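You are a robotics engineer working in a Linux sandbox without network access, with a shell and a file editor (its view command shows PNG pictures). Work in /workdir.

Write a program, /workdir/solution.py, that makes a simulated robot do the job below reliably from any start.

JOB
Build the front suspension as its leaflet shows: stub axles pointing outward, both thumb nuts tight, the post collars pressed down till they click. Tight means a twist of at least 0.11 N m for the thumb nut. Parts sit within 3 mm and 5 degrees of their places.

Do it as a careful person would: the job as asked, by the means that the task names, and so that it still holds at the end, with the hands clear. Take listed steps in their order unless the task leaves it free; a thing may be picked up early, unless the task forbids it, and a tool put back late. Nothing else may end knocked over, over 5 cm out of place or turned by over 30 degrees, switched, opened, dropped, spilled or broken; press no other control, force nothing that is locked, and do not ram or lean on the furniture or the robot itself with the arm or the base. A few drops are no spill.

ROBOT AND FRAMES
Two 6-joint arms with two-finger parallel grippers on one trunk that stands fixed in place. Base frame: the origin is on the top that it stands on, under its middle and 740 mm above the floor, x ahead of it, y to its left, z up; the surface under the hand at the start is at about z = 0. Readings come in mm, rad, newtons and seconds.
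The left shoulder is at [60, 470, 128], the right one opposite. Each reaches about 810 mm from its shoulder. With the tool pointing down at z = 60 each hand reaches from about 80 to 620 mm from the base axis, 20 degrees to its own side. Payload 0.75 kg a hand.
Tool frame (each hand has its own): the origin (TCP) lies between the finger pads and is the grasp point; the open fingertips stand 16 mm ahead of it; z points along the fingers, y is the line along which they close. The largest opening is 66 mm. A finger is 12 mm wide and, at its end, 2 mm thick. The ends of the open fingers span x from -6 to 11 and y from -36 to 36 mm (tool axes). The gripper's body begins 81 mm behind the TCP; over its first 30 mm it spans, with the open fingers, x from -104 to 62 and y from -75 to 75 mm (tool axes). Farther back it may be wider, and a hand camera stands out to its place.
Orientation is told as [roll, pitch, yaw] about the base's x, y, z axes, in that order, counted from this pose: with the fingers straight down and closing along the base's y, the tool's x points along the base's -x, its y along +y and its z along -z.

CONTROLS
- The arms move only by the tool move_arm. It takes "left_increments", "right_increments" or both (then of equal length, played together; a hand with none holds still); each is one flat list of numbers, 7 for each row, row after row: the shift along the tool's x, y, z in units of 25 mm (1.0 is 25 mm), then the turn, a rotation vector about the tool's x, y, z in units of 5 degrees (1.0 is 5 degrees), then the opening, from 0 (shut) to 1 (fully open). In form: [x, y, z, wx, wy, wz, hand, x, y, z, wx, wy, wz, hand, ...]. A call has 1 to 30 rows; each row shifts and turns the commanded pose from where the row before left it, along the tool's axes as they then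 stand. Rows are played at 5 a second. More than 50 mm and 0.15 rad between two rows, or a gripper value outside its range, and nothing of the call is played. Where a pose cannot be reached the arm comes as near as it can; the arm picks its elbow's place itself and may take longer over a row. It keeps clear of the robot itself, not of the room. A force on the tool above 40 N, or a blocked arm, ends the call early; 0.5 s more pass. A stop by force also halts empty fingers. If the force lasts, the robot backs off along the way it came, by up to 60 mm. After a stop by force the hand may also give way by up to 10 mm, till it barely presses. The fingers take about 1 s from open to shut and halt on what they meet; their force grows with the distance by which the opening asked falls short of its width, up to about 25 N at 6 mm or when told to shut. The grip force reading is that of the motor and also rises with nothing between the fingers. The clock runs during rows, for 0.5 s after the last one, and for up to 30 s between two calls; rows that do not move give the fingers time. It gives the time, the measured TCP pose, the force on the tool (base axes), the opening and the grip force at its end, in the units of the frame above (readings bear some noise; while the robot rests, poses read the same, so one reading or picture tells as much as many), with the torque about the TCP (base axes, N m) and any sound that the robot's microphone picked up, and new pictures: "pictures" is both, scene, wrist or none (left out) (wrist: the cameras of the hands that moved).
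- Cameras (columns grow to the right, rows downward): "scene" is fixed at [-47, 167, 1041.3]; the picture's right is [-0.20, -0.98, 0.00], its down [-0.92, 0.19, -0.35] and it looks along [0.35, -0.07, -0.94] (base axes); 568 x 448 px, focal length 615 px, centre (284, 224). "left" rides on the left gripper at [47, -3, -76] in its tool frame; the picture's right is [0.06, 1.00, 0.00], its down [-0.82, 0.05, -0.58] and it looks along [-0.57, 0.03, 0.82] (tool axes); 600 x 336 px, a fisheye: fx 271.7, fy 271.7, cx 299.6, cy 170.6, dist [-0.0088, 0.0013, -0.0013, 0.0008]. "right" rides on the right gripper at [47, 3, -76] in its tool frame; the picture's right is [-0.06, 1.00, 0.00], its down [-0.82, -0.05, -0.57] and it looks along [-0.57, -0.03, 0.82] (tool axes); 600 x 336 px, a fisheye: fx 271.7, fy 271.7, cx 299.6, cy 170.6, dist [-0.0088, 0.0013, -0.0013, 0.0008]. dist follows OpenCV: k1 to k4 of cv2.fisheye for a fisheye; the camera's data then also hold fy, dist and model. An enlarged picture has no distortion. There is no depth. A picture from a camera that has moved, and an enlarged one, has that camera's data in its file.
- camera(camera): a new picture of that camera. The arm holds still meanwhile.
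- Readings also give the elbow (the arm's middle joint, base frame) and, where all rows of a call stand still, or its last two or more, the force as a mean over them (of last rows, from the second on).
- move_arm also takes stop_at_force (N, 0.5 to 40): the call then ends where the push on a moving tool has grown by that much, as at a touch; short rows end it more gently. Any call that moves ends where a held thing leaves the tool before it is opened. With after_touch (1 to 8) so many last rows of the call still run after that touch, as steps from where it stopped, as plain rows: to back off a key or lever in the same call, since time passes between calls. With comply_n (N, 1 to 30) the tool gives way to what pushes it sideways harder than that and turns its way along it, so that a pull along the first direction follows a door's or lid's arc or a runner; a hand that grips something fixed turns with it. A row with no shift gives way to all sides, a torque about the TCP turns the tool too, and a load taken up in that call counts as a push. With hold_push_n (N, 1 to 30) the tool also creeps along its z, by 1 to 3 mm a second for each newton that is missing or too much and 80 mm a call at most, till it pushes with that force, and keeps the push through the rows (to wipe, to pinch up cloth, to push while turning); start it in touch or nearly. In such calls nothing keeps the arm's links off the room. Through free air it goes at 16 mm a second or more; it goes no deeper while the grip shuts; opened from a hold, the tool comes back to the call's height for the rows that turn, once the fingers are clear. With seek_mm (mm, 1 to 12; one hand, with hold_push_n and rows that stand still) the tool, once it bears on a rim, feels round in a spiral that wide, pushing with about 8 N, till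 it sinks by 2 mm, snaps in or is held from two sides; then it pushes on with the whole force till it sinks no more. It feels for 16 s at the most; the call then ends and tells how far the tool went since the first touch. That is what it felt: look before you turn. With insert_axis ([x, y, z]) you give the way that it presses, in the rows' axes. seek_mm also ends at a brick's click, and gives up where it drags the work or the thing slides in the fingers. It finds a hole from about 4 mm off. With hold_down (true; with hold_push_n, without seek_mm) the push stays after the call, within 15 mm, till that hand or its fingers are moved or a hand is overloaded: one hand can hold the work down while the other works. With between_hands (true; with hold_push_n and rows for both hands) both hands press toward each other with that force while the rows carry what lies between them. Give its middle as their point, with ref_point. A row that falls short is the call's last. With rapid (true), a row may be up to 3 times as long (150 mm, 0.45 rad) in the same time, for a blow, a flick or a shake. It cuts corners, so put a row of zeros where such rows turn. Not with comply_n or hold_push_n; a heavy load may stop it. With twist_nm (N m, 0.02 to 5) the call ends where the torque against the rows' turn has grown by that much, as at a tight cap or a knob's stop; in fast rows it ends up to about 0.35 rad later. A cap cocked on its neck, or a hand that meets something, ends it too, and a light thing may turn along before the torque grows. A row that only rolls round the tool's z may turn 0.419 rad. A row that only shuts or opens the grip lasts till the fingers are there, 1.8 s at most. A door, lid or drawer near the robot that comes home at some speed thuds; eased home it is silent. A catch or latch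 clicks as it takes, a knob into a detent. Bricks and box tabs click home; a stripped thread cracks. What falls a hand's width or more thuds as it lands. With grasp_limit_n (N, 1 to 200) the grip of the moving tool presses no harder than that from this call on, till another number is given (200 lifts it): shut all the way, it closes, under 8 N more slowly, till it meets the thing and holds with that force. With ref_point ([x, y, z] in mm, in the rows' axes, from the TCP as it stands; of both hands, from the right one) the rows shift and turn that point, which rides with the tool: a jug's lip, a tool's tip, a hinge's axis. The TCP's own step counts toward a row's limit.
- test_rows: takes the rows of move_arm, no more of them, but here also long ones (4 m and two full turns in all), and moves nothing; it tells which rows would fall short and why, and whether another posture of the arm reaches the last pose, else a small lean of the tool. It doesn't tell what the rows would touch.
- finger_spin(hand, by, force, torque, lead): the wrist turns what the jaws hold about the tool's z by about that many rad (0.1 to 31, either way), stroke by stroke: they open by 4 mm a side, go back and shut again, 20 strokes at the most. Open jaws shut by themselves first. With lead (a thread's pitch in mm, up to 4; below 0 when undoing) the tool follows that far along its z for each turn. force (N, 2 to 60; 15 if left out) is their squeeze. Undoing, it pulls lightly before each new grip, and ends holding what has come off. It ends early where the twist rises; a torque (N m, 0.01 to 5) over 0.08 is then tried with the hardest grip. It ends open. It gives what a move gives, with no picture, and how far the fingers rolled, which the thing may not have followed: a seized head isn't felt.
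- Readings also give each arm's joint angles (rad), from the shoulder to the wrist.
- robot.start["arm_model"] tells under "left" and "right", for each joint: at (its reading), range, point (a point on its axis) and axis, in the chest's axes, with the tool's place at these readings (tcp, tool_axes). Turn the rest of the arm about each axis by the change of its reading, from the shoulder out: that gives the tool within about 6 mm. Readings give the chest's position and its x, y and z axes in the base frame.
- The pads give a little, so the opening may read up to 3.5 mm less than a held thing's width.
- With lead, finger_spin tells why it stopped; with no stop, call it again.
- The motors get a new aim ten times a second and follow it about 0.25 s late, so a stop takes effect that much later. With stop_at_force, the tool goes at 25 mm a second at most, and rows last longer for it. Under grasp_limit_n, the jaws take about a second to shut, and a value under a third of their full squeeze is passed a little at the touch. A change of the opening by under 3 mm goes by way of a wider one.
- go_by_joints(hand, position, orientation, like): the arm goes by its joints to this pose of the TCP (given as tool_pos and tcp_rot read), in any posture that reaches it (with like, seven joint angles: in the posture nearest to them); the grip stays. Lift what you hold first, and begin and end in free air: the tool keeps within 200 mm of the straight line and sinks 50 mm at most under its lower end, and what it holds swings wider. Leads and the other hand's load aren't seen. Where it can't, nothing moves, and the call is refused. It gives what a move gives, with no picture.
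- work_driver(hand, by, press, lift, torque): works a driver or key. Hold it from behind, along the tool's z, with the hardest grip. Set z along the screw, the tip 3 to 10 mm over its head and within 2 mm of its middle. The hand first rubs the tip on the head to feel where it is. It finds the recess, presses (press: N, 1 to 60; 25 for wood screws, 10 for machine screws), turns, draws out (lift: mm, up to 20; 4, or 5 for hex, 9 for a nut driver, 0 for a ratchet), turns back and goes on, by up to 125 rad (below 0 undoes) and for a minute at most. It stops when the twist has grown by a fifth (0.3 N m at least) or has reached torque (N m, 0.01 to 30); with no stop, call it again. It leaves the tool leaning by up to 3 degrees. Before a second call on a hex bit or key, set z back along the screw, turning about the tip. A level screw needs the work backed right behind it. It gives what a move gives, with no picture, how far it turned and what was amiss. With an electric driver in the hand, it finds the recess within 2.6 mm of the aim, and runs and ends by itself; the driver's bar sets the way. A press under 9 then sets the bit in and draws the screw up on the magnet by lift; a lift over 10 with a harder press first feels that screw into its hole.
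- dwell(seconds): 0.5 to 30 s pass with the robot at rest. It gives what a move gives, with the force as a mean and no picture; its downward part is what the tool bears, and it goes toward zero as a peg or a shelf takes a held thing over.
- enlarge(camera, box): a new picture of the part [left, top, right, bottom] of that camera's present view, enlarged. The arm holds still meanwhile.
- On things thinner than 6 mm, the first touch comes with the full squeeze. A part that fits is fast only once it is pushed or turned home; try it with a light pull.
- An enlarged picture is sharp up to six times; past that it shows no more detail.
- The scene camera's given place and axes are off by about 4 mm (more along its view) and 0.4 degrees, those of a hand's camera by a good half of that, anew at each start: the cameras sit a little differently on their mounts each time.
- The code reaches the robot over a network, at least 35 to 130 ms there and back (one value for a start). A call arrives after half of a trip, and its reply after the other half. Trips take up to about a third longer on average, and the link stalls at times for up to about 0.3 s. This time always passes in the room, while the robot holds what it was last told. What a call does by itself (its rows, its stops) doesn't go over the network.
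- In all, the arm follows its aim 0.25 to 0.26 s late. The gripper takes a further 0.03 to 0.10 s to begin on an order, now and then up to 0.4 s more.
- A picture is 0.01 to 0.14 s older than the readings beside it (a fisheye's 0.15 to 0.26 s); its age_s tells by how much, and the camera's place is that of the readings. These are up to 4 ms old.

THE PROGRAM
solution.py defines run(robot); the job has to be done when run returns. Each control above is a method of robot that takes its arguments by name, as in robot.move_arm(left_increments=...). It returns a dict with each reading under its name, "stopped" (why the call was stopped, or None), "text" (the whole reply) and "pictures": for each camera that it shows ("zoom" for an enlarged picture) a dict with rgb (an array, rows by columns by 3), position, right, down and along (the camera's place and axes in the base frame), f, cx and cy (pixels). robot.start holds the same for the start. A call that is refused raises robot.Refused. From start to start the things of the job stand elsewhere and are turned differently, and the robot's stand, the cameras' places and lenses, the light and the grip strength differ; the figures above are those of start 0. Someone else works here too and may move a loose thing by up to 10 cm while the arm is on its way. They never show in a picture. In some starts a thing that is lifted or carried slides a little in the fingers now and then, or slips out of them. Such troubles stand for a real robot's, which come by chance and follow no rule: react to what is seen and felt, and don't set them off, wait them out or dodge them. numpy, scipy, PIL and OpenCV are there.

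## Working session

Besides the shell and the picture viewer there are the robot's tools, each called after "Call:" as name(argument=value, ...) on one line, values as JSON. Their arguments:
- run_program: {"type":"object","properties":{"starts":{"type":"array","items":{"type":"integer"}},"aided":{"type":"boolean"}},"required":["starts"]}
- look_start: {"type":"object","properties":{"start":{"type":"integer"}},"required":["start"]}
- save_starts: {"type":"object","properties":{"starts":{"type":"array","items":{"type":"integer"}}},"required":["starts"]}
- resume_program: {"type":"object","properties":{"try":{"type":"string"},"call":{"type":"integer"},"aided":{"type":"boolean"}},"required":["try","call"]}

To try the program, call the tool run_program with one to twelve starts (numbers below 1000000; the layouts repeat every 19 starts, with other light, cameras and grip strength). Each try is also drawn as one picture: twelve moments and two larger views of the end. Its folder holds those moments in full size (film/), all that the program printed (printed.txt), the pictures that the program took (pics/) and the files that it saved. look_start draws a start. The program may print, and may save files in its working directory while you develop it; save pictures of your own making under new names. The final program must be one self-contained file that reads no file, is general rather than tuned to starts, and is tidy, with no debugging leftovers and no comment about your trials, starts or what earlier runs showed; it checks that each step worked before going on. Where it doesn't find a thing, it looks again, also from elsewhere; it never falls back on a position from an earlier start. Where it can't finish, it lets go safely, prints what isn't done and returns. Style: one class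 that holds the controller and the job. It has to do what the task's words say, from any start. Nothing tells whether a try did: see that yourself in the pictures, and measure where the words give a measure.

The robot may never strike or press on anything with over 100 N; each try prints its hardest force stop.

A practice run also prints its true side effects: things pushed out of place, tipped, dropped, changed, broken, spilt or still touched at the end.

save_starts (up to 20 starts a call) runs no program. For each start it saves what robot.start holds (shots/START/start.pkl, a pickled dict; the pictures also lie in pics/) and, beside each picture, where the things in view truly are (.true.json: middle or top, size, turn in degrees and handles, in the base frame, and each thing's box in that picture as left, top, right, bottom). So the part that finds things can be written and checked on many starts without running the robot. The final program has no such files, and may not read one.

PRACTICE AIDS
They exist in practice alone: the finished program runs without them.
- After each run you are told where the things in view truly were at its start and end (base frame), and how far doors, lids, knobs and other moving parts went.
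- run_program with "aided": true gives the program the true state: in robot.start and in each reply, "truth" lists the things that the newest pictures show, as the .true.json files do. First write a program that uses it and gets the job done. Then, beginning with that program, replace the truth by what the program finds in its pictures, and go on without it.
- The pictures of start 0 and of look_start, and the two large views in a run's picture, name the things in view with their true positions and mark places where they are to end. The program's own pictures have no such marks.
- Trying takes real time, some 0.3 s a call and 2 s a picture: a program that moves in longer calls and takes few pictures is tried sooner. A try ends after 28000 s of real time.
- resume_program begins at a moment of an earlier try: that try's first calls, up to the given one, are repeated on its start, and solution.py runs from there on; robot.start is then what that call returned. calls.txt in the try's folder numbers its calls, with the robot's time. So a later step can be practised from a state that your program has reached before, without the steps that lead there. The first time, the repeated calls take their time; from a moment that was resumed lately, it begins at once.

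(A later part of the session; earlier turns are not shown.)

```bash
cd /workdir; cat src/h_job.py
```

```text
    # ------------------------------------------------------------ picking up and putting down

    def inspect(self, arm, part):
        """Measures a loose part's place in a close picture."""
        kind = part.kind
        view = self.look(arm, surround(kind, part.place, 8))
        camera = self.camera_of(view)
        guesses = [turned(part.place, Z * rad(yaw), apply(part.place, kind.middle))
                   for yaw in ((0, -7, 7) if kind.likeness else (0,))]
        fit = hunt(view, camera, kind.shape, guesses, STANDING, 9)
        self.note('inspect', kind.name, fit.quality, tint_of(view, kind.shape, fit.place), twist_of(inv(part.place) @ camera @ fit.place) * [1, 1, 1, 57, 57, 57])
        if fit.quality < 0.7 * kind.clarity or not looks_like(kind, tint_of(view, kind.shape, fit.place)):
            raise LookupError(f"the {kind.name} is not where it was")
        part.place = upright(camera @ grounded(camera, fit.place))

    def seize(self, arm, part, hold):
        """Comes straight down on a part and takes it with this hold."""
        tool = part.place @ hold.tool
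        arm.opening = (hold.width + hold.slack) / OPEN
        there = not self.guide(arm, shifted(tool, Z * hold.clear), speed=15, rest=2)
        if there:
            self.steer(arm, shifted(tool, Z * hold.clear), TIPS[None], 0.8, 1.5, tries=3)
            there = not self.guide(arm, tool, speed=6, rest=2, free=False) and \
                (self.steer(arm, tool, TIPS[None], 0.8, 0.7, tries=2, free=False)
                 or self.steer(arm, tool, TIPS[None], 2.0, 1.5, tries=2, free=False))
        if there:
            self.set_opening(arm, 0)
        self.note('grasp', arm.width, twist_of(inv(tool) @ true_tool(arm, arm.q)) * [1, 1, 1, 57, 57, 57], self.reply[arm.side + '_gripper_force'])
        if not there or not -3.5 < arm.width - hold.width < 1.5:
            part.failures.append(tool)
            raise LookupError(f"the fingers have not closed on the {part.kind.name}")
        arm.grip = shifted(inv(hold.tool), (apply(inv(true_tool(arm, arm.q)) @ tool, TIPS) - TIPS) * [1, 0, 1])
        arm.held = part

    def pick(self, part, move):
        """Takes a part from the table as planned; tells whether it is held well."""
        arm, hold = move.arm, move.hold
        part.place = move.tool @ inv(hold.tool)
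        self.travel(arm, self.raised(arm, reach(arm, move.tool), part.kind.height + 35)[-1], rest=3,
                    width=min(OPEN, hold.width + 30))
        self.inspect(arm, part)
        before, move.tool = move.tool, part.place @ hold.tool
        if norm((move.tool - before)[:3, 3]) > 4:
            return False
        self.seize(arm, part, hold)
        self.glide(arm, self.raised(arm, arm.q, 25), speed=12, rest=3)
        self.sight_grip(arm)
        if apply(arm.grip @ hold.tool, TIPS)[2] > TIPS[2] + 2.8:
            self.put_down(arm, move.tool)
        return arm.held is part

    def sight_grip(self, arm):
        """Measures how the part sits in the fingers, where it may have slid."""
        kind, back = arm.held.kind, inv(true_mount(arm))
        view = self.look(arm, surround(kind, true_tool(arm, arm.q) @ arm.grip, 8))
        to_tool = adjoint(pose(-TIPS) @ arm.grip)
        prior = to_tool.T @ spread(1.5, 0.4, 0.8, 1.0, 2.5, 1.0) @ to_tool
        fits = [refine(view, kind.shape, back @ shifted(arm.grip, (x, 0, z)), prior, view.fingers, (20, 12, 7, 5, 4))
                for x, z in product((0, -4, 4), (0, 3, 6))]
        fit = max(fits, key=lambda fit: fit.quality * (1.25 if fit is fits[0] else 1))
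        self.note('grip', kind.name, fit.quality, fit.count, to_tool @ twist_of(inv(back @ arm.grip) @ fit.place) * [1, 1, 1, 57, 57, 57], arm.width, fits[0].quality, max(f.quality for f in fits[1:]))
        arm.grip = inv(back) @ fit.place

    def let_go(self, arm, height, slack=SLACK):
        """Takes the push off the part, opens the fingers a little and lifts them straight off it to this height."""
        arm.held = None
        self.ease(arm)
        self.set_opening(arm, arm.width + slack)
        self.glide(arm, self.raised(arm, arm.q, height), speed=12, rest=3)

    def put_down(self, arm, tool):
        """Lays the held part flat on the table, with the tool near this pose."""
        part, place = arm.held, upright(tool @ arm.grip)
        self.travel(arm, self.raised(arm, reach(arm, place @ inv(arm.grip), strict=False), 15)[-1], rest=2)
        self.sight_grip(arm)
        self.guide(arm, shifted(place, -Z) @ inv(arm.grip), speed=5, rest=2, free=False)
        if (true_tool(arm, arm.q) @ arm.grip)[2, 3] > 1.5:
            self.guide(arm, shifted(place, -Z * 3) @ inv(arm.grip), speed=5, rest=2, free=False)
        part.place = upright(true_tool(arm, arm.q) @ arm.grip)
        self.note('put', (true_tool(arm, arm.q) @ arm.grip)[:3, 3])
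        self.let_go(arm, part.kind.height + 15)

    # ------------------------------------------------------------ fitting

    def in_the_way(self, view, drift, skip=None):
        """The fingers, what they hold and the fitted parts, in the camera's frame."""
        arm, back = view.arm, inv(self.camera_of(view)) @ drift
        return view.fingers + self.load_of(arm, inv(true_mount(arm))) + \
            [(part.kind.shape, back @ part.place) for part in self.parts if part.fitted and part is not skip]

    def sight_drift(self, arm, step):
        """The shift of the work against this arm's readings, as a picture from here shows it."""
        seat = self.seat_of(step)
        view = self.look(arm, np.r_[apply(self.chassis, CHASSIS.corners), apply(seat, step.kind.shape.corners)])
        camera = self.camera_of(view)
        fit = refine(view, CHASSIS, inv(camera) @ self.chassis, spread(.6, .6, .5, .2, .2, .25),
                     self.in_the_way(view, np.eye(4)), (10, 6, 4, 4))
        drift = camera @ fit.place @ inv(self.chassis)
        self.note('chassis', fit.quality, fit.count, twist_of(inv(self.chassis) @ camera @ fit.place) * [1, 1, 1, 57, 57, 57])
        if step.base:
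            base = step.base.part
            fit = refine(view, base.kind.shape, inv(camera) @ drift @ base.place, spread(.3, .3, .3, .4, .4, 1),
                         self.in_the_way(view, drift, base), (10, 6, 4, 4))
            self.note('base', fit.quality, fit.count, twist_of(inv(drift @ base.place) @ camera @ fit.place) * [1, 1, 1, 57, 57, 57])
            base.place = inv(drift) @ camera @ fit.place
        return drift

    def sink(self, arm, place, push):
        """Leads the held part to so far under this place; gives how high its holes then stand over theirs."""
        self.guide(arm, shifted(place, -Z * push) @ inv(arm.grip), speed=3, rest=2, free=False)
        holes = arm.held.kind.shape.holes
        self.note('sink', push, (apply(true_tool(arm, arm.q) @ arm.grip, holes) - apply(place, holes)).ravel(), self.reply.get(arm.side + '_mean force'))
        return (apply(true_tool(arm, arm.q) @ arm.grip, holes) - apply(place, holes))[:, 2].mean()

    def engage(self, arm, place):
        """Brings the holes over the pins' tips, where the part has this place; tells whether they went on."""
        kind = arm.held.kind
        for offset in [(0, 0), (0, 0), *circle(1.1, count=6), *circle(2.2, count=8)]:
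            goal = shifted(place, [*offset, 0])
            self.guide(arm, shifted(goal, Z * 8) @ inv(arm.grip), speed=8, rest=2)
            self.sight_grip(arm)
            self.guide(arm, shifted(goal, Z * 3) @ inv(arm.grip), speed=8, rest=2)
            self.steer(arm, shifted(goal, Z * 2.5) @ inv(arm.grip), apply(arm.grip, kind.shape.holes), 0.4, 1.2, tries=4)
            self.note('engage', offset[0], offset[1], (apply(true_tool(arm, arm.q) @ arm.grip, kind.shape.holes) - apply(goal, kind.shape.holes)).ravel())
            height = self.sink(arm, goal, 5)
            if -3.5 < height < -1.6:
                height = self.sink(arm, goal, 8)
            if height < -3.5:
                return True
        return False

    def lower(self, arm, place):
        """Lowers the held part along its pins, pushing harder till it is down; a collar has to click."""
        kind = arm.held.kind
        for push in (0 if kind is SPRING else 2, 5, 9, 14):
            height = self.sink(arm, place, push)
            if self.latched if kind is COLLAR else height < 1.5:
                return

    def sight_fitted(self, arm, part, place, drift, heights, yaws=(0,)):
        """Where a part stands on its pins, near this place raised and turned by so much; None if it is not there."""
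        kind = part.kind
        view = self.look(arm, np.r_[surround(kind, place, 10), shifted(place, Z * max(heights) / 2)[None, :3, 3]])
        camera, others = self.camera_of(view), self.in_the_way(view, drift, part)
        reach_px = int(2 * view.f / norm(camera[:3, 3] - place[:3, 3]))
        fits = []
        for height, yaw in product(heights, yaws):
            guess = inv(camera) @ place @ pose(Z * height, yaw=rad(yaw))
            fits += [refine(view, kind.shape, start, spread(.5, .5, 2, 1, 1, 3), others, (10, 6, 4, 4), anchor=guess)
                     for start in (guess, slide(view, kind.shape, guess, others, reach_px)[1])]
        fit = max(fits, key=lambda fit: fit.quality * (1 + 0.2 * (norm((camera @ fit.place - place)[:3, 3]) < 2.5)))
        self.note('check', kind.name, fit.quality, fit.count, twist_of(inv(place) @ camera @ fit.place) * [1, 1, 1, 57, 57, 57], np.array([f.quality for f in fits[:2]]), max(f.quality for f in fits[4:] or fits))
        return camera @ fit.place if fit.quality > 0.55 * kind.clarity else None

    def mount(self, arm, step, hold):
        """Threads the part in the hand on to its pins, lowers it and sees that it has stayed in its seat."""
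        part, clutter = arm.held, with_columns(self.clutter())
        kind, seat = part.kind, self.seat_of(step)
        spin = min(turns_of(kind, 10), key=lambda spin: self.strain(arm, hold, seat @ spin @ hold.tool, step.entry + 6, clutter))
        tool = seat @ spin @ inv(arm.grip)
        hover = reach(arm, shifted(tool, Z * (step.entry + 12) - 10 * unit(tool[:3, 0] * [1, 1, 0])))
        if hover is None:
            hover = reach(arm, shifted(tool, Z * (step.entry + 9)), strict=False)
        self.travel(arm, hover, rest=3)
        drift = self.sight_drift(arm, step)
        seat = drift @ self.seat_of(step) @ spin
        rest = shifted(seat, Z * THREAD * (kind is NUT))
        self.latched = False
        with suppress(LookupError):  # a part that slips out here may have fallen on to its pins
            if not self.engage(arm, shifted(seat, Z * step.entry)):
                return
            self.lower(arm, rest)
        for _ in range(4):
            self.let_go(arm, seat[2, 3] + step.entry + 8, hold.slack + 1)
            part.place = self.sight_fitted(arm, part, rest, drift, np.arange(0, step.entry, 4))
            if part.place is None:
                raise LookupError(f"the {kind.name} is not on its pins")
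            miss = twist_of(inv(rest) @ part.place)
            if (self.latched or kind is not COLLAR) and miss[2] < 3:
                part.place, part.fitted, step.part = self.seat_of(step) @ spin, True, part
                return
            self.seize(arm, part, hold)
            self.lower(arm, rest)
        self.let_go(arm, seat[2, 3] + step.entry + 8, hold.slack + 1)
        raise RuntimeError(f"the {kind.name} does not go down to its seat")

    def square_up(self, step):
        """Sees that a steering block points its stub axle outward; else turns it there by its arm."""
        part = step.part
        for _ in range(4):
            clutter = with_columns(self.clutter(skip=part))
            move = min(self.picks_of(part, [part.kind.lever], LEANS[:4], clutter),
                       key=lambda move: move.cost + (move.arm is not self.active))
            if move.cost == np.inf:
                break
            arm = move.arm
            self.activate(arm)
            self.travel(arm, self.raised(arm, reach(arm, move.tool), 85)[-1], rest=3, width=40)
            drift = self.sight_drift(arm, step)
            seat = drift @ self.seat_of(step)
            place = self.sight_fitted(arm, part, seat, drift, [0], range(-30, 31, 6))
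            if place is None:
                part.failures.append(move.tool)
                continue
            yaw = yaw_of(inv(seat) @ place)
            if abs(yaw) < rad(2.5):
                return
            part.place = seat @ pose(yaw=yaw)
            with suppress(LookupError):
                self.seize(arm, part, move.hold)
                self.steer(arm, seat @ inv(arm.grip), TIPS[None], 0.5, 1.0, tries=3, free=False)
            self.let_go(arm, 85)
            part.place = self.seat_of(step)
        self.left_undone.append(f"the {part.kind.name} may not point outward")

    # ------------------------------------------------------------ tightening a nut

    def nut_hold(self, arm, seat):
        """The least lean, and the joint angles, with which a hand can begin a stroke on a nut."""
        for lean in np.arange(0, 9, 1.5):
            tool = hand_pose((0, 0, 0), self.heading(arm, seat[:3, 3]), -rad(lean))
            q = reach(arm, shifted(tool, apply(seat, Z * 8) - apply(tool, PINCH)))
            if q is not None:
                return lean + max(0, 0.8 - q[2]), np.r_[q[:5], STROKE]
        return np.inf, None

    def screw_down(self, arm, seat):
        """Turns a nut stroke by stroke; tells whether its twist stopped the wrist with the fingers well on it."""
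        q = self.nut_hold(arm, seat)[1]
        tool = true_tool(arm, q)
        press = reach(arm, shifted(tool, -Z * 2), q, strict=False) - q
        self.guide(arm, shifted(tool, Z * 14), speed=8, rest=2)
        self.guide(arm, tool, speed=5, rest=2, free=False)
        stops = 0
        for stroke in range(16):
            self.steer(arm, tool, PINCH[None], 1.0, 1.2, tries=3, free=False)
            self.ease(arm)
            if not self.steer(arm, tool, PINCH[None], 2.0, 2.0, tries=0):
                self.note('off', apply(inv(seat) @ true_tool(arm, arm.q), PINCH))
                continue
            self.set_opening(arm, 0)
            if arm.width < 10:
                raise LookupError("the thumb nut is not on its screw")
            self.play(arm, [arm.command + press])
            self.note('pinch', apply(inv(seat) @ true_tool(arm, arm.q), PINCH), arm.width, (arm.band * 1000).round().ravel())
            tight = self.roll(arm, -STROKE, twist_nm=0.08)
            stops += tight
            if tight := tight and self.roll(arm, arm.q[5] - 0.7, pace=0.05, twist_nm=TIGHT):
                self.roll(arm, arm.q[5] - 0.4, pace=0.04, twist_nm=1.25 * TIGHT)
                tight = self.steer(arm, tool, PINCH[None], 3.0, 3.0, tries=0)
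            self.note('stroke', stroke, apply(inv(seat) @ true_tool(arm, arm.q), PINCH), arm.q[5], arm.width, tight)
            self.ease(arm)
            self.set_opening(arm, 28)
            if tight or stops == 4:
                return tight
            self.roll(arm, STROKE)
        return False

    def tighten(self, step):
        """Screws a nut down till it is tight and a picture shows it in its seat."""
        arm = min(self.arms, key=lambda arm: self.nut_hold(arm, self.seat_of(step))[0] + 0.2 * (arm is not self.active))
        q = self.nut_hold(arm, self.seat_of(step))[1]
        self.activate(arm)
        for _ in range(3 * (q is not None)):
            self.travel(arm, (self.raised(arm, q, step.seat[2, 3] + 24) or [q])[-1], rest=3, width=28)
            drift = self.sight_drift(arm, step)
            seat = drift @ self.seat_of(step)
            self.note('tighten', arm.side, self.nut_hold(arm, seat)[0])
            tight = self.screw_down(arm, seat)
            self.glide(arm, self.raised(arm, arm.q, seat[2, 3] + step.entry + 8), speed=12, rest=3)
            place = self.sight_fitted(arm, step.part, seat, drift, (0, 2, 4, 6))
            if tight and place is not None and place[2, 3] < seat[2, 3] + 2.2:
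                return
        self.left_undone.append("a thumb nut may not be tight")

    # ------------------------------------------------------------ the job

    def bring(self, part, move, step):
        """Takes a part to its stop or to its seat; looks for it again if it gets lost on the way."""
        self.note('plan', part.kind.name, part.place[:3, 3], move.arm.side, move.cost, np.degrees(tilt_of(move.tool @ pose(rotation=DOWN))), None if move.stop is None else move.stop[:2, 3])
        self.activate(move.arm)
        try:
            if self.pick(part, move) and move.stop is None:
                self.mount(move.arm, step, move.hold)
            if move.arm.held:
                self.put_down(move.arm, move.tool if move.stop is None else move.stop)
            if part.fitted and part.kind is NUT:
                self.tighten(step)
        except LookupError as trouble:
            spot = true_tool(self.active, self.active.q)[:3, 3]
            self.note('LOST', repr(trouble), spot)
            part.place, part.fitted, step.part = None, False, None
            self.let_go(self.active, 110)
            self.survey([part.kind], spot)

    def next_move(self, step):
        """The loose part for this step that is easiest to bring, and its first move."""
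        seat = self.seat_of(step)[:3, 3]
        for part in sorted((part for part in self.loose() if part.kind is step.kind),
                           key=lambda part: norm(part.place[:3, 3] - seat)):
            if move := self.plan(part, step):
                return part, move
        return None, None

    def do(self, step):
        for part in self.parts:
            if part.place is not None and not part.fitted and not part.clear:
                move = self.plan_clearing(part)
                part.clear = move is None
                if move:
                    self.note('clearing')
                    self.bring(part, move, step)
        for _ in range(12):
            part, move = self.next_move(step)
            if move is None:
                for part in self.loose():
                    part.place = None
                self.survey([step.kind])
                part, move = self.next_move(step)
            if move is None:
                raise RuntimeError(f"no {step.kind.name} was found within reach")
            self.bring(part, move, step)
            if step.part:
                return
        raise RuntimeError(f"the {step.kind.name} could not be brought to its seat")

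    def prepare(self):
        for arm in self.arms:
            self.anchor(arm)
        self.find_chassis()
        for index, arm in enumerate(self.arms):
            self.calibrate(arm)
            self.sight_leaflet(arm, index)
        self.survey(KINDS)

    def assemble(self):
        for step in self.steps:
            if step.part is None:
                self.note('step')
                self.do(step)
                if step.kind is SPRING:
                    self.square_up(next(other for other in self.steps if other.kind.lever and other.base is step.base))

    def withdraw(self):
        """Lays down what a hand still holds and takes both arms out of the way."""
        for arm in self.arms:
            with suppress(LookupError):
                if arm.held:
                    self.put_down(arm, upright(arm.held.place) @ inv(arm.grip))
            arm.held = None
            self.park(arm)

    def build(self):
        try:
            if self.chassis is None: self.prepare(); self.note('prepared')
            self.assemble()
        except (RuntimeError, self.robot.Refused) as trouble:
            self.left_undone.append(str(trouble))
        finally:
            self.withdraw()
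        self.left_undone += [f"a {step.kind.name} is not fitted" for step in self.steps if step.part is None]
        print("Not done: " + "; ".join(self.left_undone) if self.left_undone else "The front suspension is built.")
```

```bash
cd /workdir; cat src/d_arm.py src/g_hold.py src/f_find.py
```

```text
# ---------------------------------------------------------------- an arm's geometry

JOINTS = [0, 1, 3, 4, 5, 6]
STRETCHED = rad(26)
ERROR_SIGMA = np.r_[rad([0.9, 0.2, 0.15, 2.5, 2.5, 2.5]), [2.0] * 3, rad([0.18] * 3), [2.2] * 3, rad([0.25] * 2)]
ERRORS = len(ERROR_SIGMA)
UNKNOWN_SIGMA = np.r_[ERROR_SIGMA, ERROR_SIGMA, 100, 100, 1]


def tool_pose(reply, side):
    return pose(reply[side + "_tool_pos"], Rotation.from_euler("xyz", reply[side + "_tcp_rot"]).as_matrix() @ DOWN)


def arm_of(start, side):
    """An arm as its model tells it. Its error holds joint offsets and shifts of the camera and the foot."""
    model, picture = start["arm_model"][side], start["pictures"][side]
    chest = np.array(start["chest position"])
    home = pose(chest + model["tcp"], Rotation.from_matrix(np.array(model["tool_axes"]).T).as_matrix())
    axes = Rotation.from_matrix(np.array([picture[name] for name in ("right", "down", "along")]).T).as_matrix()
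    zero = np.array(model["at"])[JOINTS]
    limits = np.array(model["range"])[JOINTS] + [0.04, -0.04]
    limits[2, 0] = STRETCHED
    return Record(side=side, zero=zero, home=home, limits=limits, axes=unit(np.array(model["axis"])[JOINTS]),
                  points=np.array(model["point"])[JOINTS] + chest, error=np.zeros(ERRORS),
                  mount=inv(tool_pose(start, side)) @ pose(picture["position"], axes),
                  lens=(picture["f"], np.array([picture["cx"], picture["cy"]]), picture["rgb"].shape[1::-1]),
                  q=zero.copy(), command=zero.copy(), aim=home, opening=1.0, width=OPEN, held=None, grip=None,
                  band=np.array([[-2, 4, 0, -2, -2, -3], [2, 32, 18, 3, 2, 3]]) / 1000)


def chain(arm, q):
    """The tool's pose, and each joint's axis and a point on it."""
    rotation, shift = np.eye(3), np.zeros(3)
    axes, points = np.empty((6, 3)), np.empty((6, 3))
    for k in range(6):
        axes[k], points[k] = rotation @ arm.axes[k], rotation @ arm.points[k] + shift
        rotation = rotation @ turn(arm.axes[k] * (q[k] - arm.zero[k]))
        shift = points[k] - rotation @ arm.points[k]
    return pose(shift, rotation) @ arm.home, axes, points


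def rates(axes, points, at):
    """The shift of a point and the turn for a unit step of each joint."""
    lever = at - points
    return np.vstack([(axes[:, [1, 2, 0]] * lever[:, [2, 0, 1]] - axes[:, [2, 0, 1]] * lever[:, [1, 2, 0]]).T, axes.T])


def miss_of(goal, now):
    return np.concatenate([goal[:3, 3] - now[:3, 3], turn_of(goal[:3, :3] @ now[:3, :3].T)])


def solve(arm, goal, q):
    """The joint angles near q at which the model gives this pose; None if there are none."""
    for _ in range(25):
        tool, axes, points = chain(arm, q)
        step = np.linalg.solve(rates(axes, points, tool[:3, 3]), miss_of(goal, tool))
        q = q + step * min(1.0, 0.5 / (np.abs(step).max() + 1e-12))
        if np.abs(step).max() < 1e-4:
            return q
    return None


def true_foot(arm):
    return shifted(turned(np.eye(4), np.r_[arm.error[15:], 0], arm.points[1]), arm.error[12:15])


def true_tool(arm, q):
    return true_foot(arm) @ chain(arm, q + arm.error[:6])[0]


def true_mount(arm):
    return arm.mount @ twist(arm.error[6:12])


def reach(arm, goal, near=None, strict=True):
    """The joint readings at which the tool truly has this pose; None where it is out of reach."""
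    goal = inv(true_foot(arm)) @ goal
    wrist = goal[:3, 3] - 200 * goal[:3, 2] - arm.points[1]
    if strict and (norm(wrist) > 604 or norm(wrist[:2]) < 130):
        return None
    if near is None:
        sense = np.sign(arm.axes[0, 2])
        waist, elbow = sense * np.arctan2(wrist[1], wrist[0]), 2 * np.arccos(norm(wrist) / 606) + 0.2
        shoulder = np.arctan2(norm(wrist[:2]), wrist[2]) - elbow / 2 - 0.1
        roll = wrap(waist - sense * (yaw_of(goal) + np.pi))
        near = np.array([waist, shoulder, elbow, 0, np.pi - shoulder - elbow, roll])
    q = solve(arm, goal, near)
    if q is None:
        return None if strict else near
    q = wrap(q - arm.error[:6])
    inside = ((q > arm.limits[:, 0]) & (q < arm.limits[:, 1])).all() and q[4] > 0.25
    return q if not strict or inside and elbow_room(q) > 0 else None


def elbow_room(q):
    """How far the upper arm's back stays within the side of the arm's foot, where a wall may stand."""
    back = 20 * np.cos(q[1]) - 320 * np.sin(q[1])
    return FOOT_RADIUS - 3 - back * np.sin(q[0]) - 45 * abs(np.cos(q[0]))


def camera_rates(arm, q):
    """The camera's true pose, and its twist in the base frame for a unit of each of the arm's errors."""
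    tool, axes, points = chain(arm, q + arm.error[:6])
    camera = true_foot(arm) @ tool @ true_mount(arm)
    joints = adjoint(true_foot(arm)) @ rates(axes, points, np.zeros(3))
    return camera, np.hstack([joints, adjoint(camera), adjoint(pose(arm.points[1]))[:, :5]])


def hand_pose(position, yaw, pitch=0.0, roll=0.0):
    """A tool pointing down, turned about the vertical, then about its own y and x."""
    return pose(position, turn(Z * yaw) @ DOWN @ turn(Y * pitch) @ turn(X * roll))


def holds_of(kind, grasps, lean):
    """The ways to hold a part with the tool leaning by so many degrees about the line along which it closes."""
    for rank, way in enumerate(grasps):
        for flip, pitch in product((0, 180)[:1 + (kind.likeness == 360)], rad(sorted({lean, -lean}))):
            tool = hand_pose((0, 0, 0), rad(way.across - 90 + flip), pitch)
            tool = shifted(tool, way.spot + Z * 6 * abs(np.sin(pitch)) - apply(tool, TIPS))
            yield Record(kind=kind, tool=tool, width=way.width, slack=way.slack, cost=2 * rank,
                         clear=min(kind.height, 36) - way.spot[2] + 4)

    # ------------------------------------------------------------ choosing how to hold a part

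    def strain(self, arm, hold, tool, rise, clutter):
        """How awkward it is to come down by the rise to this pose, and to shut and open the fingers there."""
        low = reach(arm, tool)
        high = None if low is None else reach(arm, shifted(tool, Z * rise), low)
        room = -9 if high is None else self.room(tool, hold.width + hold.slack, clutter, fingers_at(tool, hold.width))
        if room < 0.8:
            return np.inf
        lean, margin = tilt_of(tool @ pose(rotation=DOWN)), 2.5 if tool[2, 3] > 38 else 6
        return max(0, margin - room) / 2 + max(0, 0.8 - high[2]) * 4 + max(0, abs(low[5]) - 1.6) + 6 * lean

    def easiest(self, arm, hold, place, rise, clutter, failures=()):
        """The least strain, and the tool's pose, for holding a part so at any of its like turns at this place."""
        def cost(tool):
            tried = sum(norm(turn_of(inv(failed) @ tool)) < 0.3 for failed in failures)
            return self.strain(arm, hold, tool, rise, clutter) + hold.cost + 3 * tried
        tools = [place @ spin @ hold.tool for spin in turns_of(hold.kind, 20)]
        return min(((cost(tool), tool) for tool in tools), key=lambda item: item[0])

    def picks_of(self, part, grasps, leans, clutter):
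        """The ways to take a part where it is, each with its arm, hold, tool pose and cost."""
        for lean, arm in product(leans, self.arms):
            for hold in holds_of(part.kind, grasps, lean):
                cost, tool = self.easiest(arm, hold, part.place, hold.clear, clutter, part.failures)
                yield Record(arm=arm, hold=hold, tool=tool, cost=cost, stop=None)

    def plan(self, part, step):
        """The first move of a part toward its seat: a pick, with a stop on the table if it needs another hold."""
        clutter = with_columns(self.clutter(skip=part))
        picks, fits = [], []
        for lean in LEANS:
            for pick in self.picks_of(part, part.kind.grasps, [lean], clutter):
                fit = Record(arm=pick.arm, hold=pick.hold, cost=np.inf)
                if pick.hold.cost == 0 and lean <= 16:
                    fit.cost = self.easiest(fit.arm, fit.hold, self.seat_of(step), step.entry + 6, clutter)[0]
                picks.append(pick)
                fits.append(fit)
            pick, fit = min(zip(picks, fits), key=lambda pair: pair[0].cost + 2 * pair[1].cost)
            best = min(fit.cost for fit in fits)
            if pick.cost + 2 * fit.cost < 2.5 + lean / 2:
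                break
        if pick.cost + 2 * fit.cost < min(pick.cost for pick in picks) + 2 * best + 6:
            return pick
        picks.sort(key=lambda pick: pick.cost)
        return self.plan_stop(part, clutter, product(picks[:4], [fit for fit in fits if fit.cost < best + 0.5][:3]))

    def plan_stop(self, part, clutter, pairs):
        """Finds a free place on the table where the first hold of one of the pairs can leave a part for the second."""
        kind, best = part.kind, None
        spots = [np.array([x, y, 0.0]) for x, y in product(range(130, 420, 20), range(-300, 301, 20))]
        taken = np.r_[clutter[clutter[:, 2] < 8], self.strays]
        spots = [spot for spot in spots if norm((taken - spot)[:, :2], axis=1).min() > kind.radius + 16
                 and all(distance(shape, place, spot[None]) > kind.radius + 16 for shape, place in self.furniture())]
        for first, second in pairs:
            def stretch(spot):
                return 20 * norm(spot - part.place[:3, 3]) + \
                    sum(max(abs(norm((spot - arm.points[1])[:2]) - 400), 60) ** 2 for arm in (first.arm, second.arm))
            for spot in sorted(spots, key=stretch)[:60:4] if first.cost < np.inf else []:
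                for yaw in rad(np.arange(0, kind.likeness or 1, 30)):
                    place = pose(spot, yaw=yaw) @ pose(-kind.middle)
                    cost, tool = self.easiest(first.arm, first.hold, place, first.hold.clear, clutter)
                    if cost < np.inf:
                        cost += first.cost + self.easiest(second.arm, second.hold, place, second.hold.clear, clutter)[0]
                    if cost < (best.total if best else np.inf):
                        best = Record(**{**vars(first), "stop": tool, "total": cost})
                if best and best.total < 2 * first.cost + second.cost + 1.5:
                    return best
        return best

    def plan_clearing(self, part):
        """A move to a freer place for a part that the assembly would hem in before its turn comes; else None."""
        last = max(k for k, step in enumerate(self.steps) if step.kind is part.kind)
        coming = [apply(self.seat_of(step), step.kind.shape.cloud) for step in self.steps[:last] if step.part is None]
        if not any(norm((points - part.place[:3, 3])[:, :2], axis=1).min() < 130 for points in coming):
            return None
        now = self.clutter(skip=part)
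        now, later = with_columns(now), with_columns(np.concatenate([now, *coming]))
        cost = min(pick.cost for pick in self.picks_of(part, part.kind.grasps, LEANS[:2], later))
        if cost < 2:
            return None
        picks = sorted(self.picks_of(part, part.kind.grasps, LEANS, now), key=lambda pick: pick.cost)
        return self.plan_stop(part, later, zip(picks[:3], picks)) if picks[0].cost + 1.5 < cost else None

    def seat_of(self, step):
        if step.base is None:
            return self.chassis @ step.seat
        return (step.base.part.place if step.base.part else self.seat_of(step.base)) @ step.seat

    # ------------------------------------------------------------ finding the parts

    def fixtures(self, camera):
        """The chassis with its parts and the furniture, in a camera's frame."""
        built = [(part.kind.shape, part.place) for part in self.parts if part.fitted]
        return [(shape, inv(camera) @ place) for shape, place in [(CHASSIS, self.chassis), *built, *self.furniture()]]

    def outlooks(self, arm, span, yaw, cells):
        """Joint angles from which to look over the arm's side of the table, and the cells that each shows."""
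        focal, centre, _ = arm.lens
        view = Record(f=focal * 0.93, centre=centre - SURVEY_FRAME[:2], size=np.array([240, 240]))
        fingers = fingers_at(inv(true_mount(arm)), OPEN)
        for x, y in product(range(30, 690, 85), range(10, 450, 85)):
            q = self.overlook(arm, np.array([x, y * np.sign(arm.points[1, 1]), 0.0]), span, yaw)
            if q is not None:
                back = inv(true_tool(arm, q) @ true_mount(arm))
                shown = [visible(view, apply(back, cells + [*corner, 0]), fingers) for corner in circle(40, count=5)]
                yield arm, q, np.all(shown, 0) & (norm(apply(back, cells), axis=1) < 1.3 * span)

    def survey(self, kinds, around=None):
        """Looks over the table till no part is missing, and from other sides while one of these kinds is."""
        cells = np.array([(x, y, 0.0) for x, y in product(range(-50, 620, 25), range(-400, 500, 25))])
        cells = cells[np.all([distance(shape, place, cells + Z * 3) > 10 for shape, place in self.fixtures(np.eye(4))], 0)]
        for span, yaw in ((370, 0.0), (300, 0.8), (300, -0.8)):
            worth = np.exp(-norm(cells - (self.chassis[:3, 3] if around is None else around), axis=1)
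                           / (300 if around is None else 60))
            choices = [choice for arm in self.arms for choice in self.outlooks(arm, span, yaw, cells)]
            while any(part.place is None for part in self.parts):
                arm, q, shown = max(choices, key=lambda c: worth @ c[2] / (3 + np.abs(c[1] - c[0].q).max()
                                                                           + (c[0] is not self.active)))
                if np.count_nonzero(worth * shown) < 4:
                    break
                worth[shown] = 0
                self.activate(arm)
                self.travel(arm, q, rest=3, width=OPEN)
                self.take_stock(self.look(arm, frame=SURVEY_FRAME))
            if not any(part.place is None and part.kind is kind for part in self.parts for kind in kinds):
                return

    def take_stock(self, view):
        """Strikes out the parts that are gone from their places in this picture and enters those that are new."""
        camera = self.camera_of(view)
        others = view.fingers + self.fixtures(camera)
        groups = patches(view, camera, others)

        def in_view(kind, place):
            return visible(view, apply(inv(camera) @ place, kind.shape.cloud), others).mean() > 0.9

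        def strip_off(part):
            own = [hidden_by(part.kind.shape, inv(camera) @ part.place, points, 4) for points in groups]
            groups[:] = [points[~mine] for points, mine in zip(groups, own)]
            return sum(map(np.sum, own))

        for part in self.loose():
            if strip_off(part) < 4 and in_view(part.kind, part.place):
                part.place = None
        while groups := sorted((points for points in groups if len(points) > 10), key=len):
            points = apply(camera, groups.pop())
            middle, radius = cv2.minEnclosingCircle(points[:, :2].astype(np.float32))
            found = [(*self.recognise(view, kind, middle, radius), kind) for kind in KINDS
                     if 0.6 * kind.radius < radius < kind.radius + 0.6 * kind.height + 8]
            quality, place, kind = max(found, key=lambda item: item[0], default=(0, None, None))
            if quality and in_view(kind, place):
                rivals = [part for part in self.loose() if overlap(kind, place, part)]
                if any(part.quality > quality for part in rivals):
                    continue
                for part in rivals:
                    part.place = None
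                for part in [part for part in self.parts if part.kind is kind and part.place is None][:1]:
                    part.place, part.quality, part.clear = place, quality, False
                    strip_off(part)
            elif radius > 25 and not quality:
                self.strays = np.unique(np.r_[self.strays, np.round(points / 10) * 10], axis=0)

    def recognise(self, view, kind, middle, radius):
        """How well a part of this kind, at any turn, explains the edges in this circle on the table, and its place."""
        camera = self.camera_of(view)
        guesses = [pose((*middle, 0), yaw=yaw) @ pose(-kind.middle) for yaw in rad(np.arange(0, kind.likeness or 1, 7.5))]
        fit = hunt(view, camera, kind.shape, guesses, STANDING, 6 + kind.height / 2 + max(0, radius - kind.radius))
        good = fit.quality > kind.clarity and looks_like(kind, tint_of(view, kind.shape, fit.place))
        return fit.quality * good, upright(camera @ fit.place)

    def loose(self):
        """The parts that are known to lie on the table."""
        return [part for part in self.parts if part.place is not None and not part.fitted
                and all(part is not arm.held for arm in self.arms)]
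```

```bash
cd /workdir; cat src/b_shapes.py; cat dev/hooks.py dev/x_build.py mv.py sm.py
```

```text
# ---------------------------------------------------------------- the hand, the chassis and the parts

OPEN = 66.0
SLACK = 11.0
TIPS = np.array([2.5, 0.0, 16.0])


def finger_shape(side):
    def level(z, x0, x1, y0, y1):
        return box(x0, x1, *sorted((side * y0, side * y1))), z
    return union([loft([level(-44, -22, 26, 5, 25), level(16, -3.5, 8.5, 0, 1.5)], gap=3),
                  loft([level(-81, -22, 26, 5, 25), level(-44, -22, 36, 5, 25)], gap=6)], margin=0.7)


FINGERS = {side: finger_shape(side) for side in (1, -1)}
PALM = union([prism(box(-32, 34, -77, 77), -115, -79, gap=25), prism(box(30, 64, -14, 14), -100, -62, gap=25),
              prism(box(-155, 40, -48, 48), -215, -93, gap=25)])


def fingers_at(tool, width):
    return [(shape, tool @ pose(Y * side * width / 2)) for side, shape in FINGERS.items()]


def chassis_shape():
    solids = [prism(box(-69.6, 50, -61.7, 61.7, 3.6), 0, 4.9),
              prism(box(-66, 36, -32, 32), 4.9, 20.5, weight=0),
              prism(rounded([(-38, -39.8), (40, -39.8), (40, 39.8), (-38, 39.8)], [0, 3.7, 3.7, 0]), 20.5, 23),
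              prism(rounded([(-79.4, -44.2), (-55.9, -55.7), (-35.7, -39.8), (-35.7, 39.8), (-55.9, 55.7),
                             (-79.4, 44.2)], [4.6, 4.6, 0, 0, 4.6, 4.6]), 20.5, 23)]
    for side in (1, -1):
        solids += [pin(-16, 24 * side, 2.47, 22, 79.2, 0.7, 1.0), pin(16, 24 * side, 2.45, 22, 93.1, 0.7, 1.0),
                   pin(-62, 30 * side, 3.29, 22, 77.9, 0.55, 0.8)]
        for x in (-62.5, 43.6):
            solids += [prism(circle(3.0, x, 55.1 * side), 5.0, 5.1, blocks=False, weight=0.4),
                       prism(circle(1.1, x, 55.1 * side, 12), 6.2, 6.3, blocks=False, weight=0.6)]
    return union(solids)


CHASSIS = chassis_shape()
TRUNK = union([prism(circle(52, count=12), -10, 25), prism(circle(42, count=12), 0, 140),
               prism(circle(22, count=12), 0, 900)])
FOOT_RADIUS = 95
FOOT = union([prism(circle(FOOT_RADIUS + 8, count=12), -5, 22), prism(circle(60, count=12), 0, 150)])


def leaflet_shape(margin):
    """A board that leans back from its lower edge, with the space behind it and a margin round that."""
    stand = [(box(x + 2 - margin, 175, -207 - 2 * margin, 207 + 2 * margin), z) for x, z in ((0, 0), (150, 260))]
    board = prism(box(0, 300, -208, 208), -1, 0, frame=pose(rotation=turn(-Y * rad(60))), gap=3)
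    return union([board, loft(stand, gap=50, weight=0)], margin=2)


LEAFLET, LEAFLET_ZONE = leaflet_shape(0), leaflet_shape(15)


def bar_shape(length, width, radius, span, bore):
    return union([prism(box(-length / 2, length / 2, -width / 2, width / 2, radius), 0, 8, 0.4,
                        [(x, 0, bore) for x in (-span / 2, span / 2)])])


def wishbone_shape(height, kingpin):
    solids = [prism(box(-23, 23, -7, 7, 2), 0, height, 0.4, [(-16, 0, 2.85), (16, 0, 2.85)]),
              prism(box(-8, 8, 51, 65, 3.7), 0, 8, 0.4, [] if kingpin else [(0, 58, 2.5)])]
    solids += [prism(strip((18.85 * side, 3), (3.3 * side, 54), 7.3), 0, 7.9) for side in (1, -1)]
    return union(solids + [pin(0, 58, 2, 7, 45, 0.6, 1)] * kingpin)


def steering_shape(side):
    axle = pose((0, 0, 6.9), turn(-side * np.pi / 2 * X))
    return union([prism(box(-7, 7, -7, 7, 1.9), 0, 14, 0.4, gap=1), prism(circle(3.6), 13, 16.8, 0.4, [(0, 0, 2.3)], gap=1),
                  prism(circle(4.9), 6, 9, frame=axle, gap=1), prism(circle(2.5), 7, 26, 0.3, frame=axle, gap=1),
                  prism(rounded(strip((3, 0.77 * side), (30, -6 * side), 8), [0, 1.5, 1.5, 0]), 0, 5, 0.4, gap=1),
                  loft([(circle(2.55 * np.cos(a), 26, -5 * side, 12), 9.6 + 2.55 * np.sin(a))
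                        for a in rad(np.arange(-75, 76, 25))], weight=0.4)])


def ring_shape(radius, bore, z0, z1, bevel=0.0):
    return union([prism(circle(radius, count=36), z0, z1, bevel, [(0, 0, bore)], gap=1)])


def foam_shape():
    outline = rounded([(-24.1, 33.8), (-24.1, -33.8), (-4.4, -62), (18.2, -64.3), (18.2, 64.3), (-4.4, 62)],
                      [21.6, 21.6, 17.5, 7.4, 7.4, 17.5])
    return union([prism(outline, 0, 21.8, 0.5, [(0, -30, 3.7), (0, 30, 3.7)], gap=2.5)])


def grasp(across, width, tips, x=0.0, y=0.0, slack=SLACK):
    """Fingers that close by the slack in this direction (degrees) on this width, their tips so high over a spot."""
    return Record(across=across, width=width, spot=np.array([x, y, tips]), slack=slack)


def kind(name, shape, likeness, grasps, tint=(0, 0), shade=(-9, 9), clarity=0.5, lever=None):
    """A kind of part that looks the same after a turn by likeness (degrees; 0 if it is round).

    It is fitted with the first of its grasps and turned on its pin by the lever. Tint and shade are its colour
    against the table; clarity is the least share of its edges that a picture shows.
    """
    middle, radius = cv2.minEnclosingCircle(shape.corners[:, :2].astype(np.float32))
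    return Record(name=name, shape=shape, likeness=likeness, grasps=grasps, tint=np.array(tint), shade=shade,
                  clarity=clarity, lever=lever, middle=np.r_[middle, 0], radius=radius, height=shape.corners[:, 2].max())


BAR_GRASPS = [grasp(90, 14, 1.5), grasp(0, 46, 1.5)]
RISER = kind("riser block", bar_shape(46, 14, 1.8, 32, 2.9), 180, BAR_GRASPS, (0.2, -0.7))
LOWER = kind("lower wishbone", wishbone_shape(35, True), 360, [grasp(90, 14, 21), grasp(0, 46, 21)], shade=(-9, -0.1),
             clarity=0.45)
STEERING = {side: kind(f"{name} steering block", steering_shape(side), 360, [grasp(0, 14, 6.5)], (0.75, -0.33),
                       clarity=0.38, lever=grasp(90 - 14 * side, 8, 1, 24, -4.5 * side))
            for side, name in ((1, "left"), (-1, "right"))}
SPRING = kind("kingpin spring", ring_shape(5.85, 4.4, 0.7, 11.4), 0, [grasp(90, 12, 4)], clarity=0.33)
UPPER = kind("upper wishbone", wishbone_shape(8, False), 360, BAR_GRASPS, shade=(-0.25, 9), clarity=0.45)
BRACE = kind("cross brace", bar_shape(66, 16, 5.3, 48, 2.9), 180, [grasp(90, 16, 1.5)], (-0.55, 0.6))
NUT = kind("thumb nut", ring_shape(8, 2.85, 1, 9.8), 0, [grasp(90, 15, 2.5, -TIPS[0])], (1.1, -0.05), clarity=0.3)
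FOAM = kind("foam bumper", foam_shape(), 360, [grasp(0, 42, 12, -3, slack=6)], clarity=0.45)
PLATE = kind("bumper plate", bar_shape(84, 20, 7, 60, 3.75), 180, [grasp(90, 20, 1.5)], (0.12, -1.3))
COLLAR = kind("post collar", ring_shape(7.5, 3.75, 0, 10, 0.5), 0, [grasp(90, 14, 2)], (-0.08, -0.85))
KINDS = [RISER, LOWER, *STEERING.values(), SPRING, UPPER, BRACE, NUT, FOAM, PLATE, COLLAR]


def step_of(kind, position, yaw, entry, base=None):
    """A part's seat, on the chassis or on an earlier step's part, and how high above it the pins end."""
    return Record(kind=kind, seat=pose(position, yaw=rad(yaw)), entry=entry, base=base, part=None)


def leaflet_steps():
    sides = (1, -1)
    steps = [step_of(RISER, (0, 24 * side, 23), 0, 70) for side in sides]
    lowers = {side: step_of(LOWER, (0, 24 * side, 31), 90 - 90 * side, 62) for side in sides}
    steps += lowers.values()
    steps += [step_of(STEERING[side], (0, 58, 8), 90 - 90 * side, 37, lowers[side]) for side in sides]
    steps += [step_of(SPRING, (0, 58, 22), 0, 23, lowers[side]) for side in sides]
    steps += [step_of(UPPER, (0, 0, 35), 0, 27, lowers[side]) for side in sides]
    steps += [step_of(BRACE, (16, 0, 74), 90, 19)] + [step_of(NUT, (16, 24 * side, 82), 0, 11) for side in sides]
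    steps += [step_of(FOAM, (-62, 0, 23), 0, 55), step_of(PLATE, (-62, 0, 45), 90, 33)]
    return steps + [step_of(COLLAR, (-62, 30 * side, 53), 0, 25) for side in sides]


def turns_of(kind, gap):
    """The turns about the vertical that leave a part as it looks; for a round one, every gap degrees."""
    return [pose(yaw=yaw) for yaw in rad(np.arange(0, 360, kind.likeness or gap))]


def looks_like(kind, tint):
    strength = norm(tint[:2])
    coloured = strength > 0.22 and unit(tint[:2]) @ unit(kind.tint) > 0.92 if kind.tint.any() else strength < 0.22
    return coloured and kind.shade[0] < tint[2] < kind.shade[1]


def overlap(kind, place, part):
    """Whether a part of this kind at this place would take up the same room as that part."""
    return max((distance(a.shape, here, apply(there, b.shape.cloud)) < 1).mean()
               for a, here, b, there in ((kind, place, part.kind, part.place), (part.kind, part.place, kind, place))) > 0.15


def surround(kind, place, margin):
    """Points that enclose a part at this place with a margin."""
    return np.concatenate([apply(place, kind.shape.corners) + margin * way for way in (X, -X, Y, -Y)])


import pickle, time, os, glob
np.set_printoptions(precision=2, suppress=True, linewidth=250)
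LOG = open('log.txt', 'w')
T0 = time.time()
def say(*a):
    print('%4.0f %3.0f c%d v%d' % (B.reply['time_s'], time.process_time(), B.robot.n, len(B.views) - 1), *['%.2f' % x if isinstance(x, float) else x for x in a], file=LOG, flush=True)
class Counter:
    def __init__(self, robot): self.r, self.n, self.start, self.Refused = robot, 0, robot.start, robot.Refused
    def __getattr__(self, name):
        def f(**a):
            self.n += 1
            return getattr(self.r, name)(**a)
        return f
class Dev(SuspensionBuilder):
    views = []
    tag = ''
    def note(self, *a): self.save() if a[0] == 'step' else self.report() if a[0] == 'prepared' else say(*a)
    def look(self, arm, points=None, frame=None):
        v = super().look(arm, points, frame)
        v.n = len(self.views)
        self.views.append(dict(side=arm.side, q=v.q, f=v.f, centre=v.centre, width=arm.width, tag=self.tag, error=arm.error.copy(),
                               held=arm.held and arm.held.kind.name, grip=arm.grip, chassis=self.chassis, call=self.robot.n,
                               parts=[(p.kind.name, p.place, p.fitted) for p in self.parts]))
        return v
    def survey(self, kinds, around=None):
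        self.tag = 'survey'; super().survey(kinds, around); self.tag = ''; say('surveyed; missing', [p.kind.name for p in self.parts if p.place is None])
    def call(self, control, **a):
        r = super().call(control, **a)
        if r['stopped'] or 'out of reach' in r['text']: say('STOP', control, r['stopped'], [l for l in r['text'].split('\n') if 'reach' in l])
        snd = [l for l in r['text'].split('\n') if any(w in l.lower() for w in ('sound', 'click', 'thud', 'crack', 'microph', 'heard'))]
        if snd: say('SOUND', snd, {k: v for k, v in r.items() if 'sound' in k})
        return r
    moves = []
    def glide(self, arm, waypoints, **o):
        rec = dict(side=arm.side, q0=arm.q.copy(), c0=arm.command.copy(), band=arm.band.copy(), goal=np.array(waypoints[-1]) if len(waypoints) else None, o=o, n=self.robot.n + 1, tag=self.tag, held=bool(arm.held))
        r = super().glide(arm, waypoints, **o)
        self.moves.append({**rec, 'q1': arm.q.copy(), 'c1': arm.command.copy(), 'F': self.reply[arm.side + '_force'], 'T': self.reply[arm.side + '_torque']})
        return r
    def state(self):
        ix = lambda x, L: next((k for k, y in enumerate(L) if y is x), None)
        return dict(arms=[{**a.__dict__, 'held': ix(a.held, self.parts)} for a in self.arms], chassis=self.chassis, cov=self.covariance, leaf=[(s is LEAFLET, p) for s, p in self.leaflets], strays=self.strays,
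                    sight=[(a.side, q, p, w) for a, q, p, w in self.sightings], parts=[{k: v for k, v in p.__dict__.items() if k != 'kind'} for p in self.parts],
                    steps=[ix(s.part, self.parts) for s in self.steps], active=ix(self.active, self.arms))
    def save(self):
        os.makedirs('st', exist_ok=True); pickle.dump(self.state(), open('st/%d.pkl' % self.robot.n, 'wb')); say('SAVED')
    def restore(self, f):
        d = pickle.load(open(f, 'rb')); self.robot.n = int(os.path.basename(f)[:-4])
        self.arms = [Record(**{**a, 'held': None if a['held'] is None else self.parts[a['held']]}) for a in d['arms']]
        self.chassis, self.covariance = d['chassis'], d['cov']
        self.leaflets = [(LEAFLET if s else LEAFLET_ZONE, p) for s, p in d.get('leaf', [])]; self.strays = d['strays']
        self.sightings = [(self.arms[s == 'right'], q, p, w) for s, q, p, w in d['sight']]
        for p, e in zip(self.parts, d['parts']): p.__dict__.update(e)
        for s, k in zip(self.steps, d['steps']): s.part = None if k is None else self.parts[k]
        self.active = None if d['active'] is None else self.arms[d['active']]
    def dump(self):
        pickle.dump(dict(moves=self.moves, views=self.views, arms=[{k: v for k, v in a.__dict__.items() if k != 'held'} for a in self.arms], chassis=self.chassis, leaf=[(s is LEAFLET, p) for s, p in self.leaflets],
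                         sight=[(a.side, q, p, w) for a, q, p, w in self.sightings]), open('dump.pkl', 'wb'))
    def report(self):
        for arm in self.arms:
            say(arm.side, 'off', np.degrees(arm.error[:6]), 'cam', arm.error[6:9], np.degrees(arm.error[9:12]), 'foot', arm.error[12:15], np.degrees(arm.error[15:]))
        say('chassis', self.chassis[:2, 3], np.degrees(yaw_of(self.chassis)))
        E = np.array([twist_of(inv(self.sighting_rates(a, q)[0]) @ p) for a, q, p, w in self.sightings])
        say('resid', np.sqrt((E ** 2).mean(0)) * [1, 1, 1, 57, 57, 57], 'max', abs(E[:, :3]).max())
def main(robot, body, state=None):
    global B
    if state:
        start = robot.start; robot.start = pickle.load(open('/workdir/shots/0/start.pkl', 'rb'))
    B = Dev(Counter(robot))
    if state:
        B.restore(state); B.reply = robot.start = start
    try:
        body(B)
    except Exception:
        import traceback; print("CRASH", traceback.format_exc().replace("\n", " | ")[-500:]); say("CRASH", traceback.format_exc())
    finally:
        B.dump(); print('wall %.0f cpu %.0f' % (time.time() - T0, time.process_time()))
def body(b): b.build()
def run(robot): main(robot, body)
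from lib import *
import sys
np.set_printoptions(precision=1)
R=load(sys.argv[1]); a,b=int(sys.argv[2]),int(sys.argv[3])
for m in R.moves:
    if a<=m['n']<=b and m['goal'] is not None:
        arm=R.arms[m['side']]; t0,t1,g=[true_tool(arm,m[k]) for k in ('q0','q1','goal')]
        i=lambda x:(x*1000).round().astype(int)[:5]
        print(m['n'],m['side'][0],'want',(g-t0)[:3,3],'miss',(t1-g)[:3,3],'dq',i(m['goal']-m['q0']),'qerr',i(m['q1']-m['goal']),'lag',i(m['q1']-m['c1']),'band',i(m['band'][0]),i(m['band'][1]),'q2 %.2f'%m['q1'][2],'F',np.array(m['F']))
import sys,re
for run in sys.argv[1:]:
    L=open(run+'/log.txt').read().split('\n'); print('==',run)
    out=[];t0=0
    for l in L:
        if not l.strip(): continue
        w=l.split()
        if not w[0].isdigit(): print(l[:200]); continue
        t=int(w[0]); k=w[4]
        if k=='SAVED': out.append('| %d'%t)
        elif k=='plan': out.append(w[5][:2]+w[6][:2]+('>' if not l.endswith('None') else ''))
        elif k=='engage': out.append('e')
        elif k=='stroke': out.append('s' if l.endswith('False') else 'T')
        elif k=='off': out.append('o')
        elif k=='tighten': out.append('t'+w[5][0])
        elif k=='clearing': out.append('CLR')
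        elif k=='LOST': out.append('LOST(%s)'%l.split("'")[1][4:])
        elif k=='surveyed;': out.append('srv%d%s'%(t,l.split('missing')[1].strip(' []')))
        elif k=='STOP' and 'torque grew' not in l: out.append('STOP(%s)'%('force' if 'limit' in l else 'left' if 'left the' in l else 'reach'))
        elif k=='SOUND': out.append('*'+l.split('heard: ')[1].split("'")[0])
        elif k=='grasp': out.append('g')
        elif k=='CRASH': out.append('CRASH')
    print(re.sub(r' (?=[eosTg]\b)','',' '.join(out)))
```

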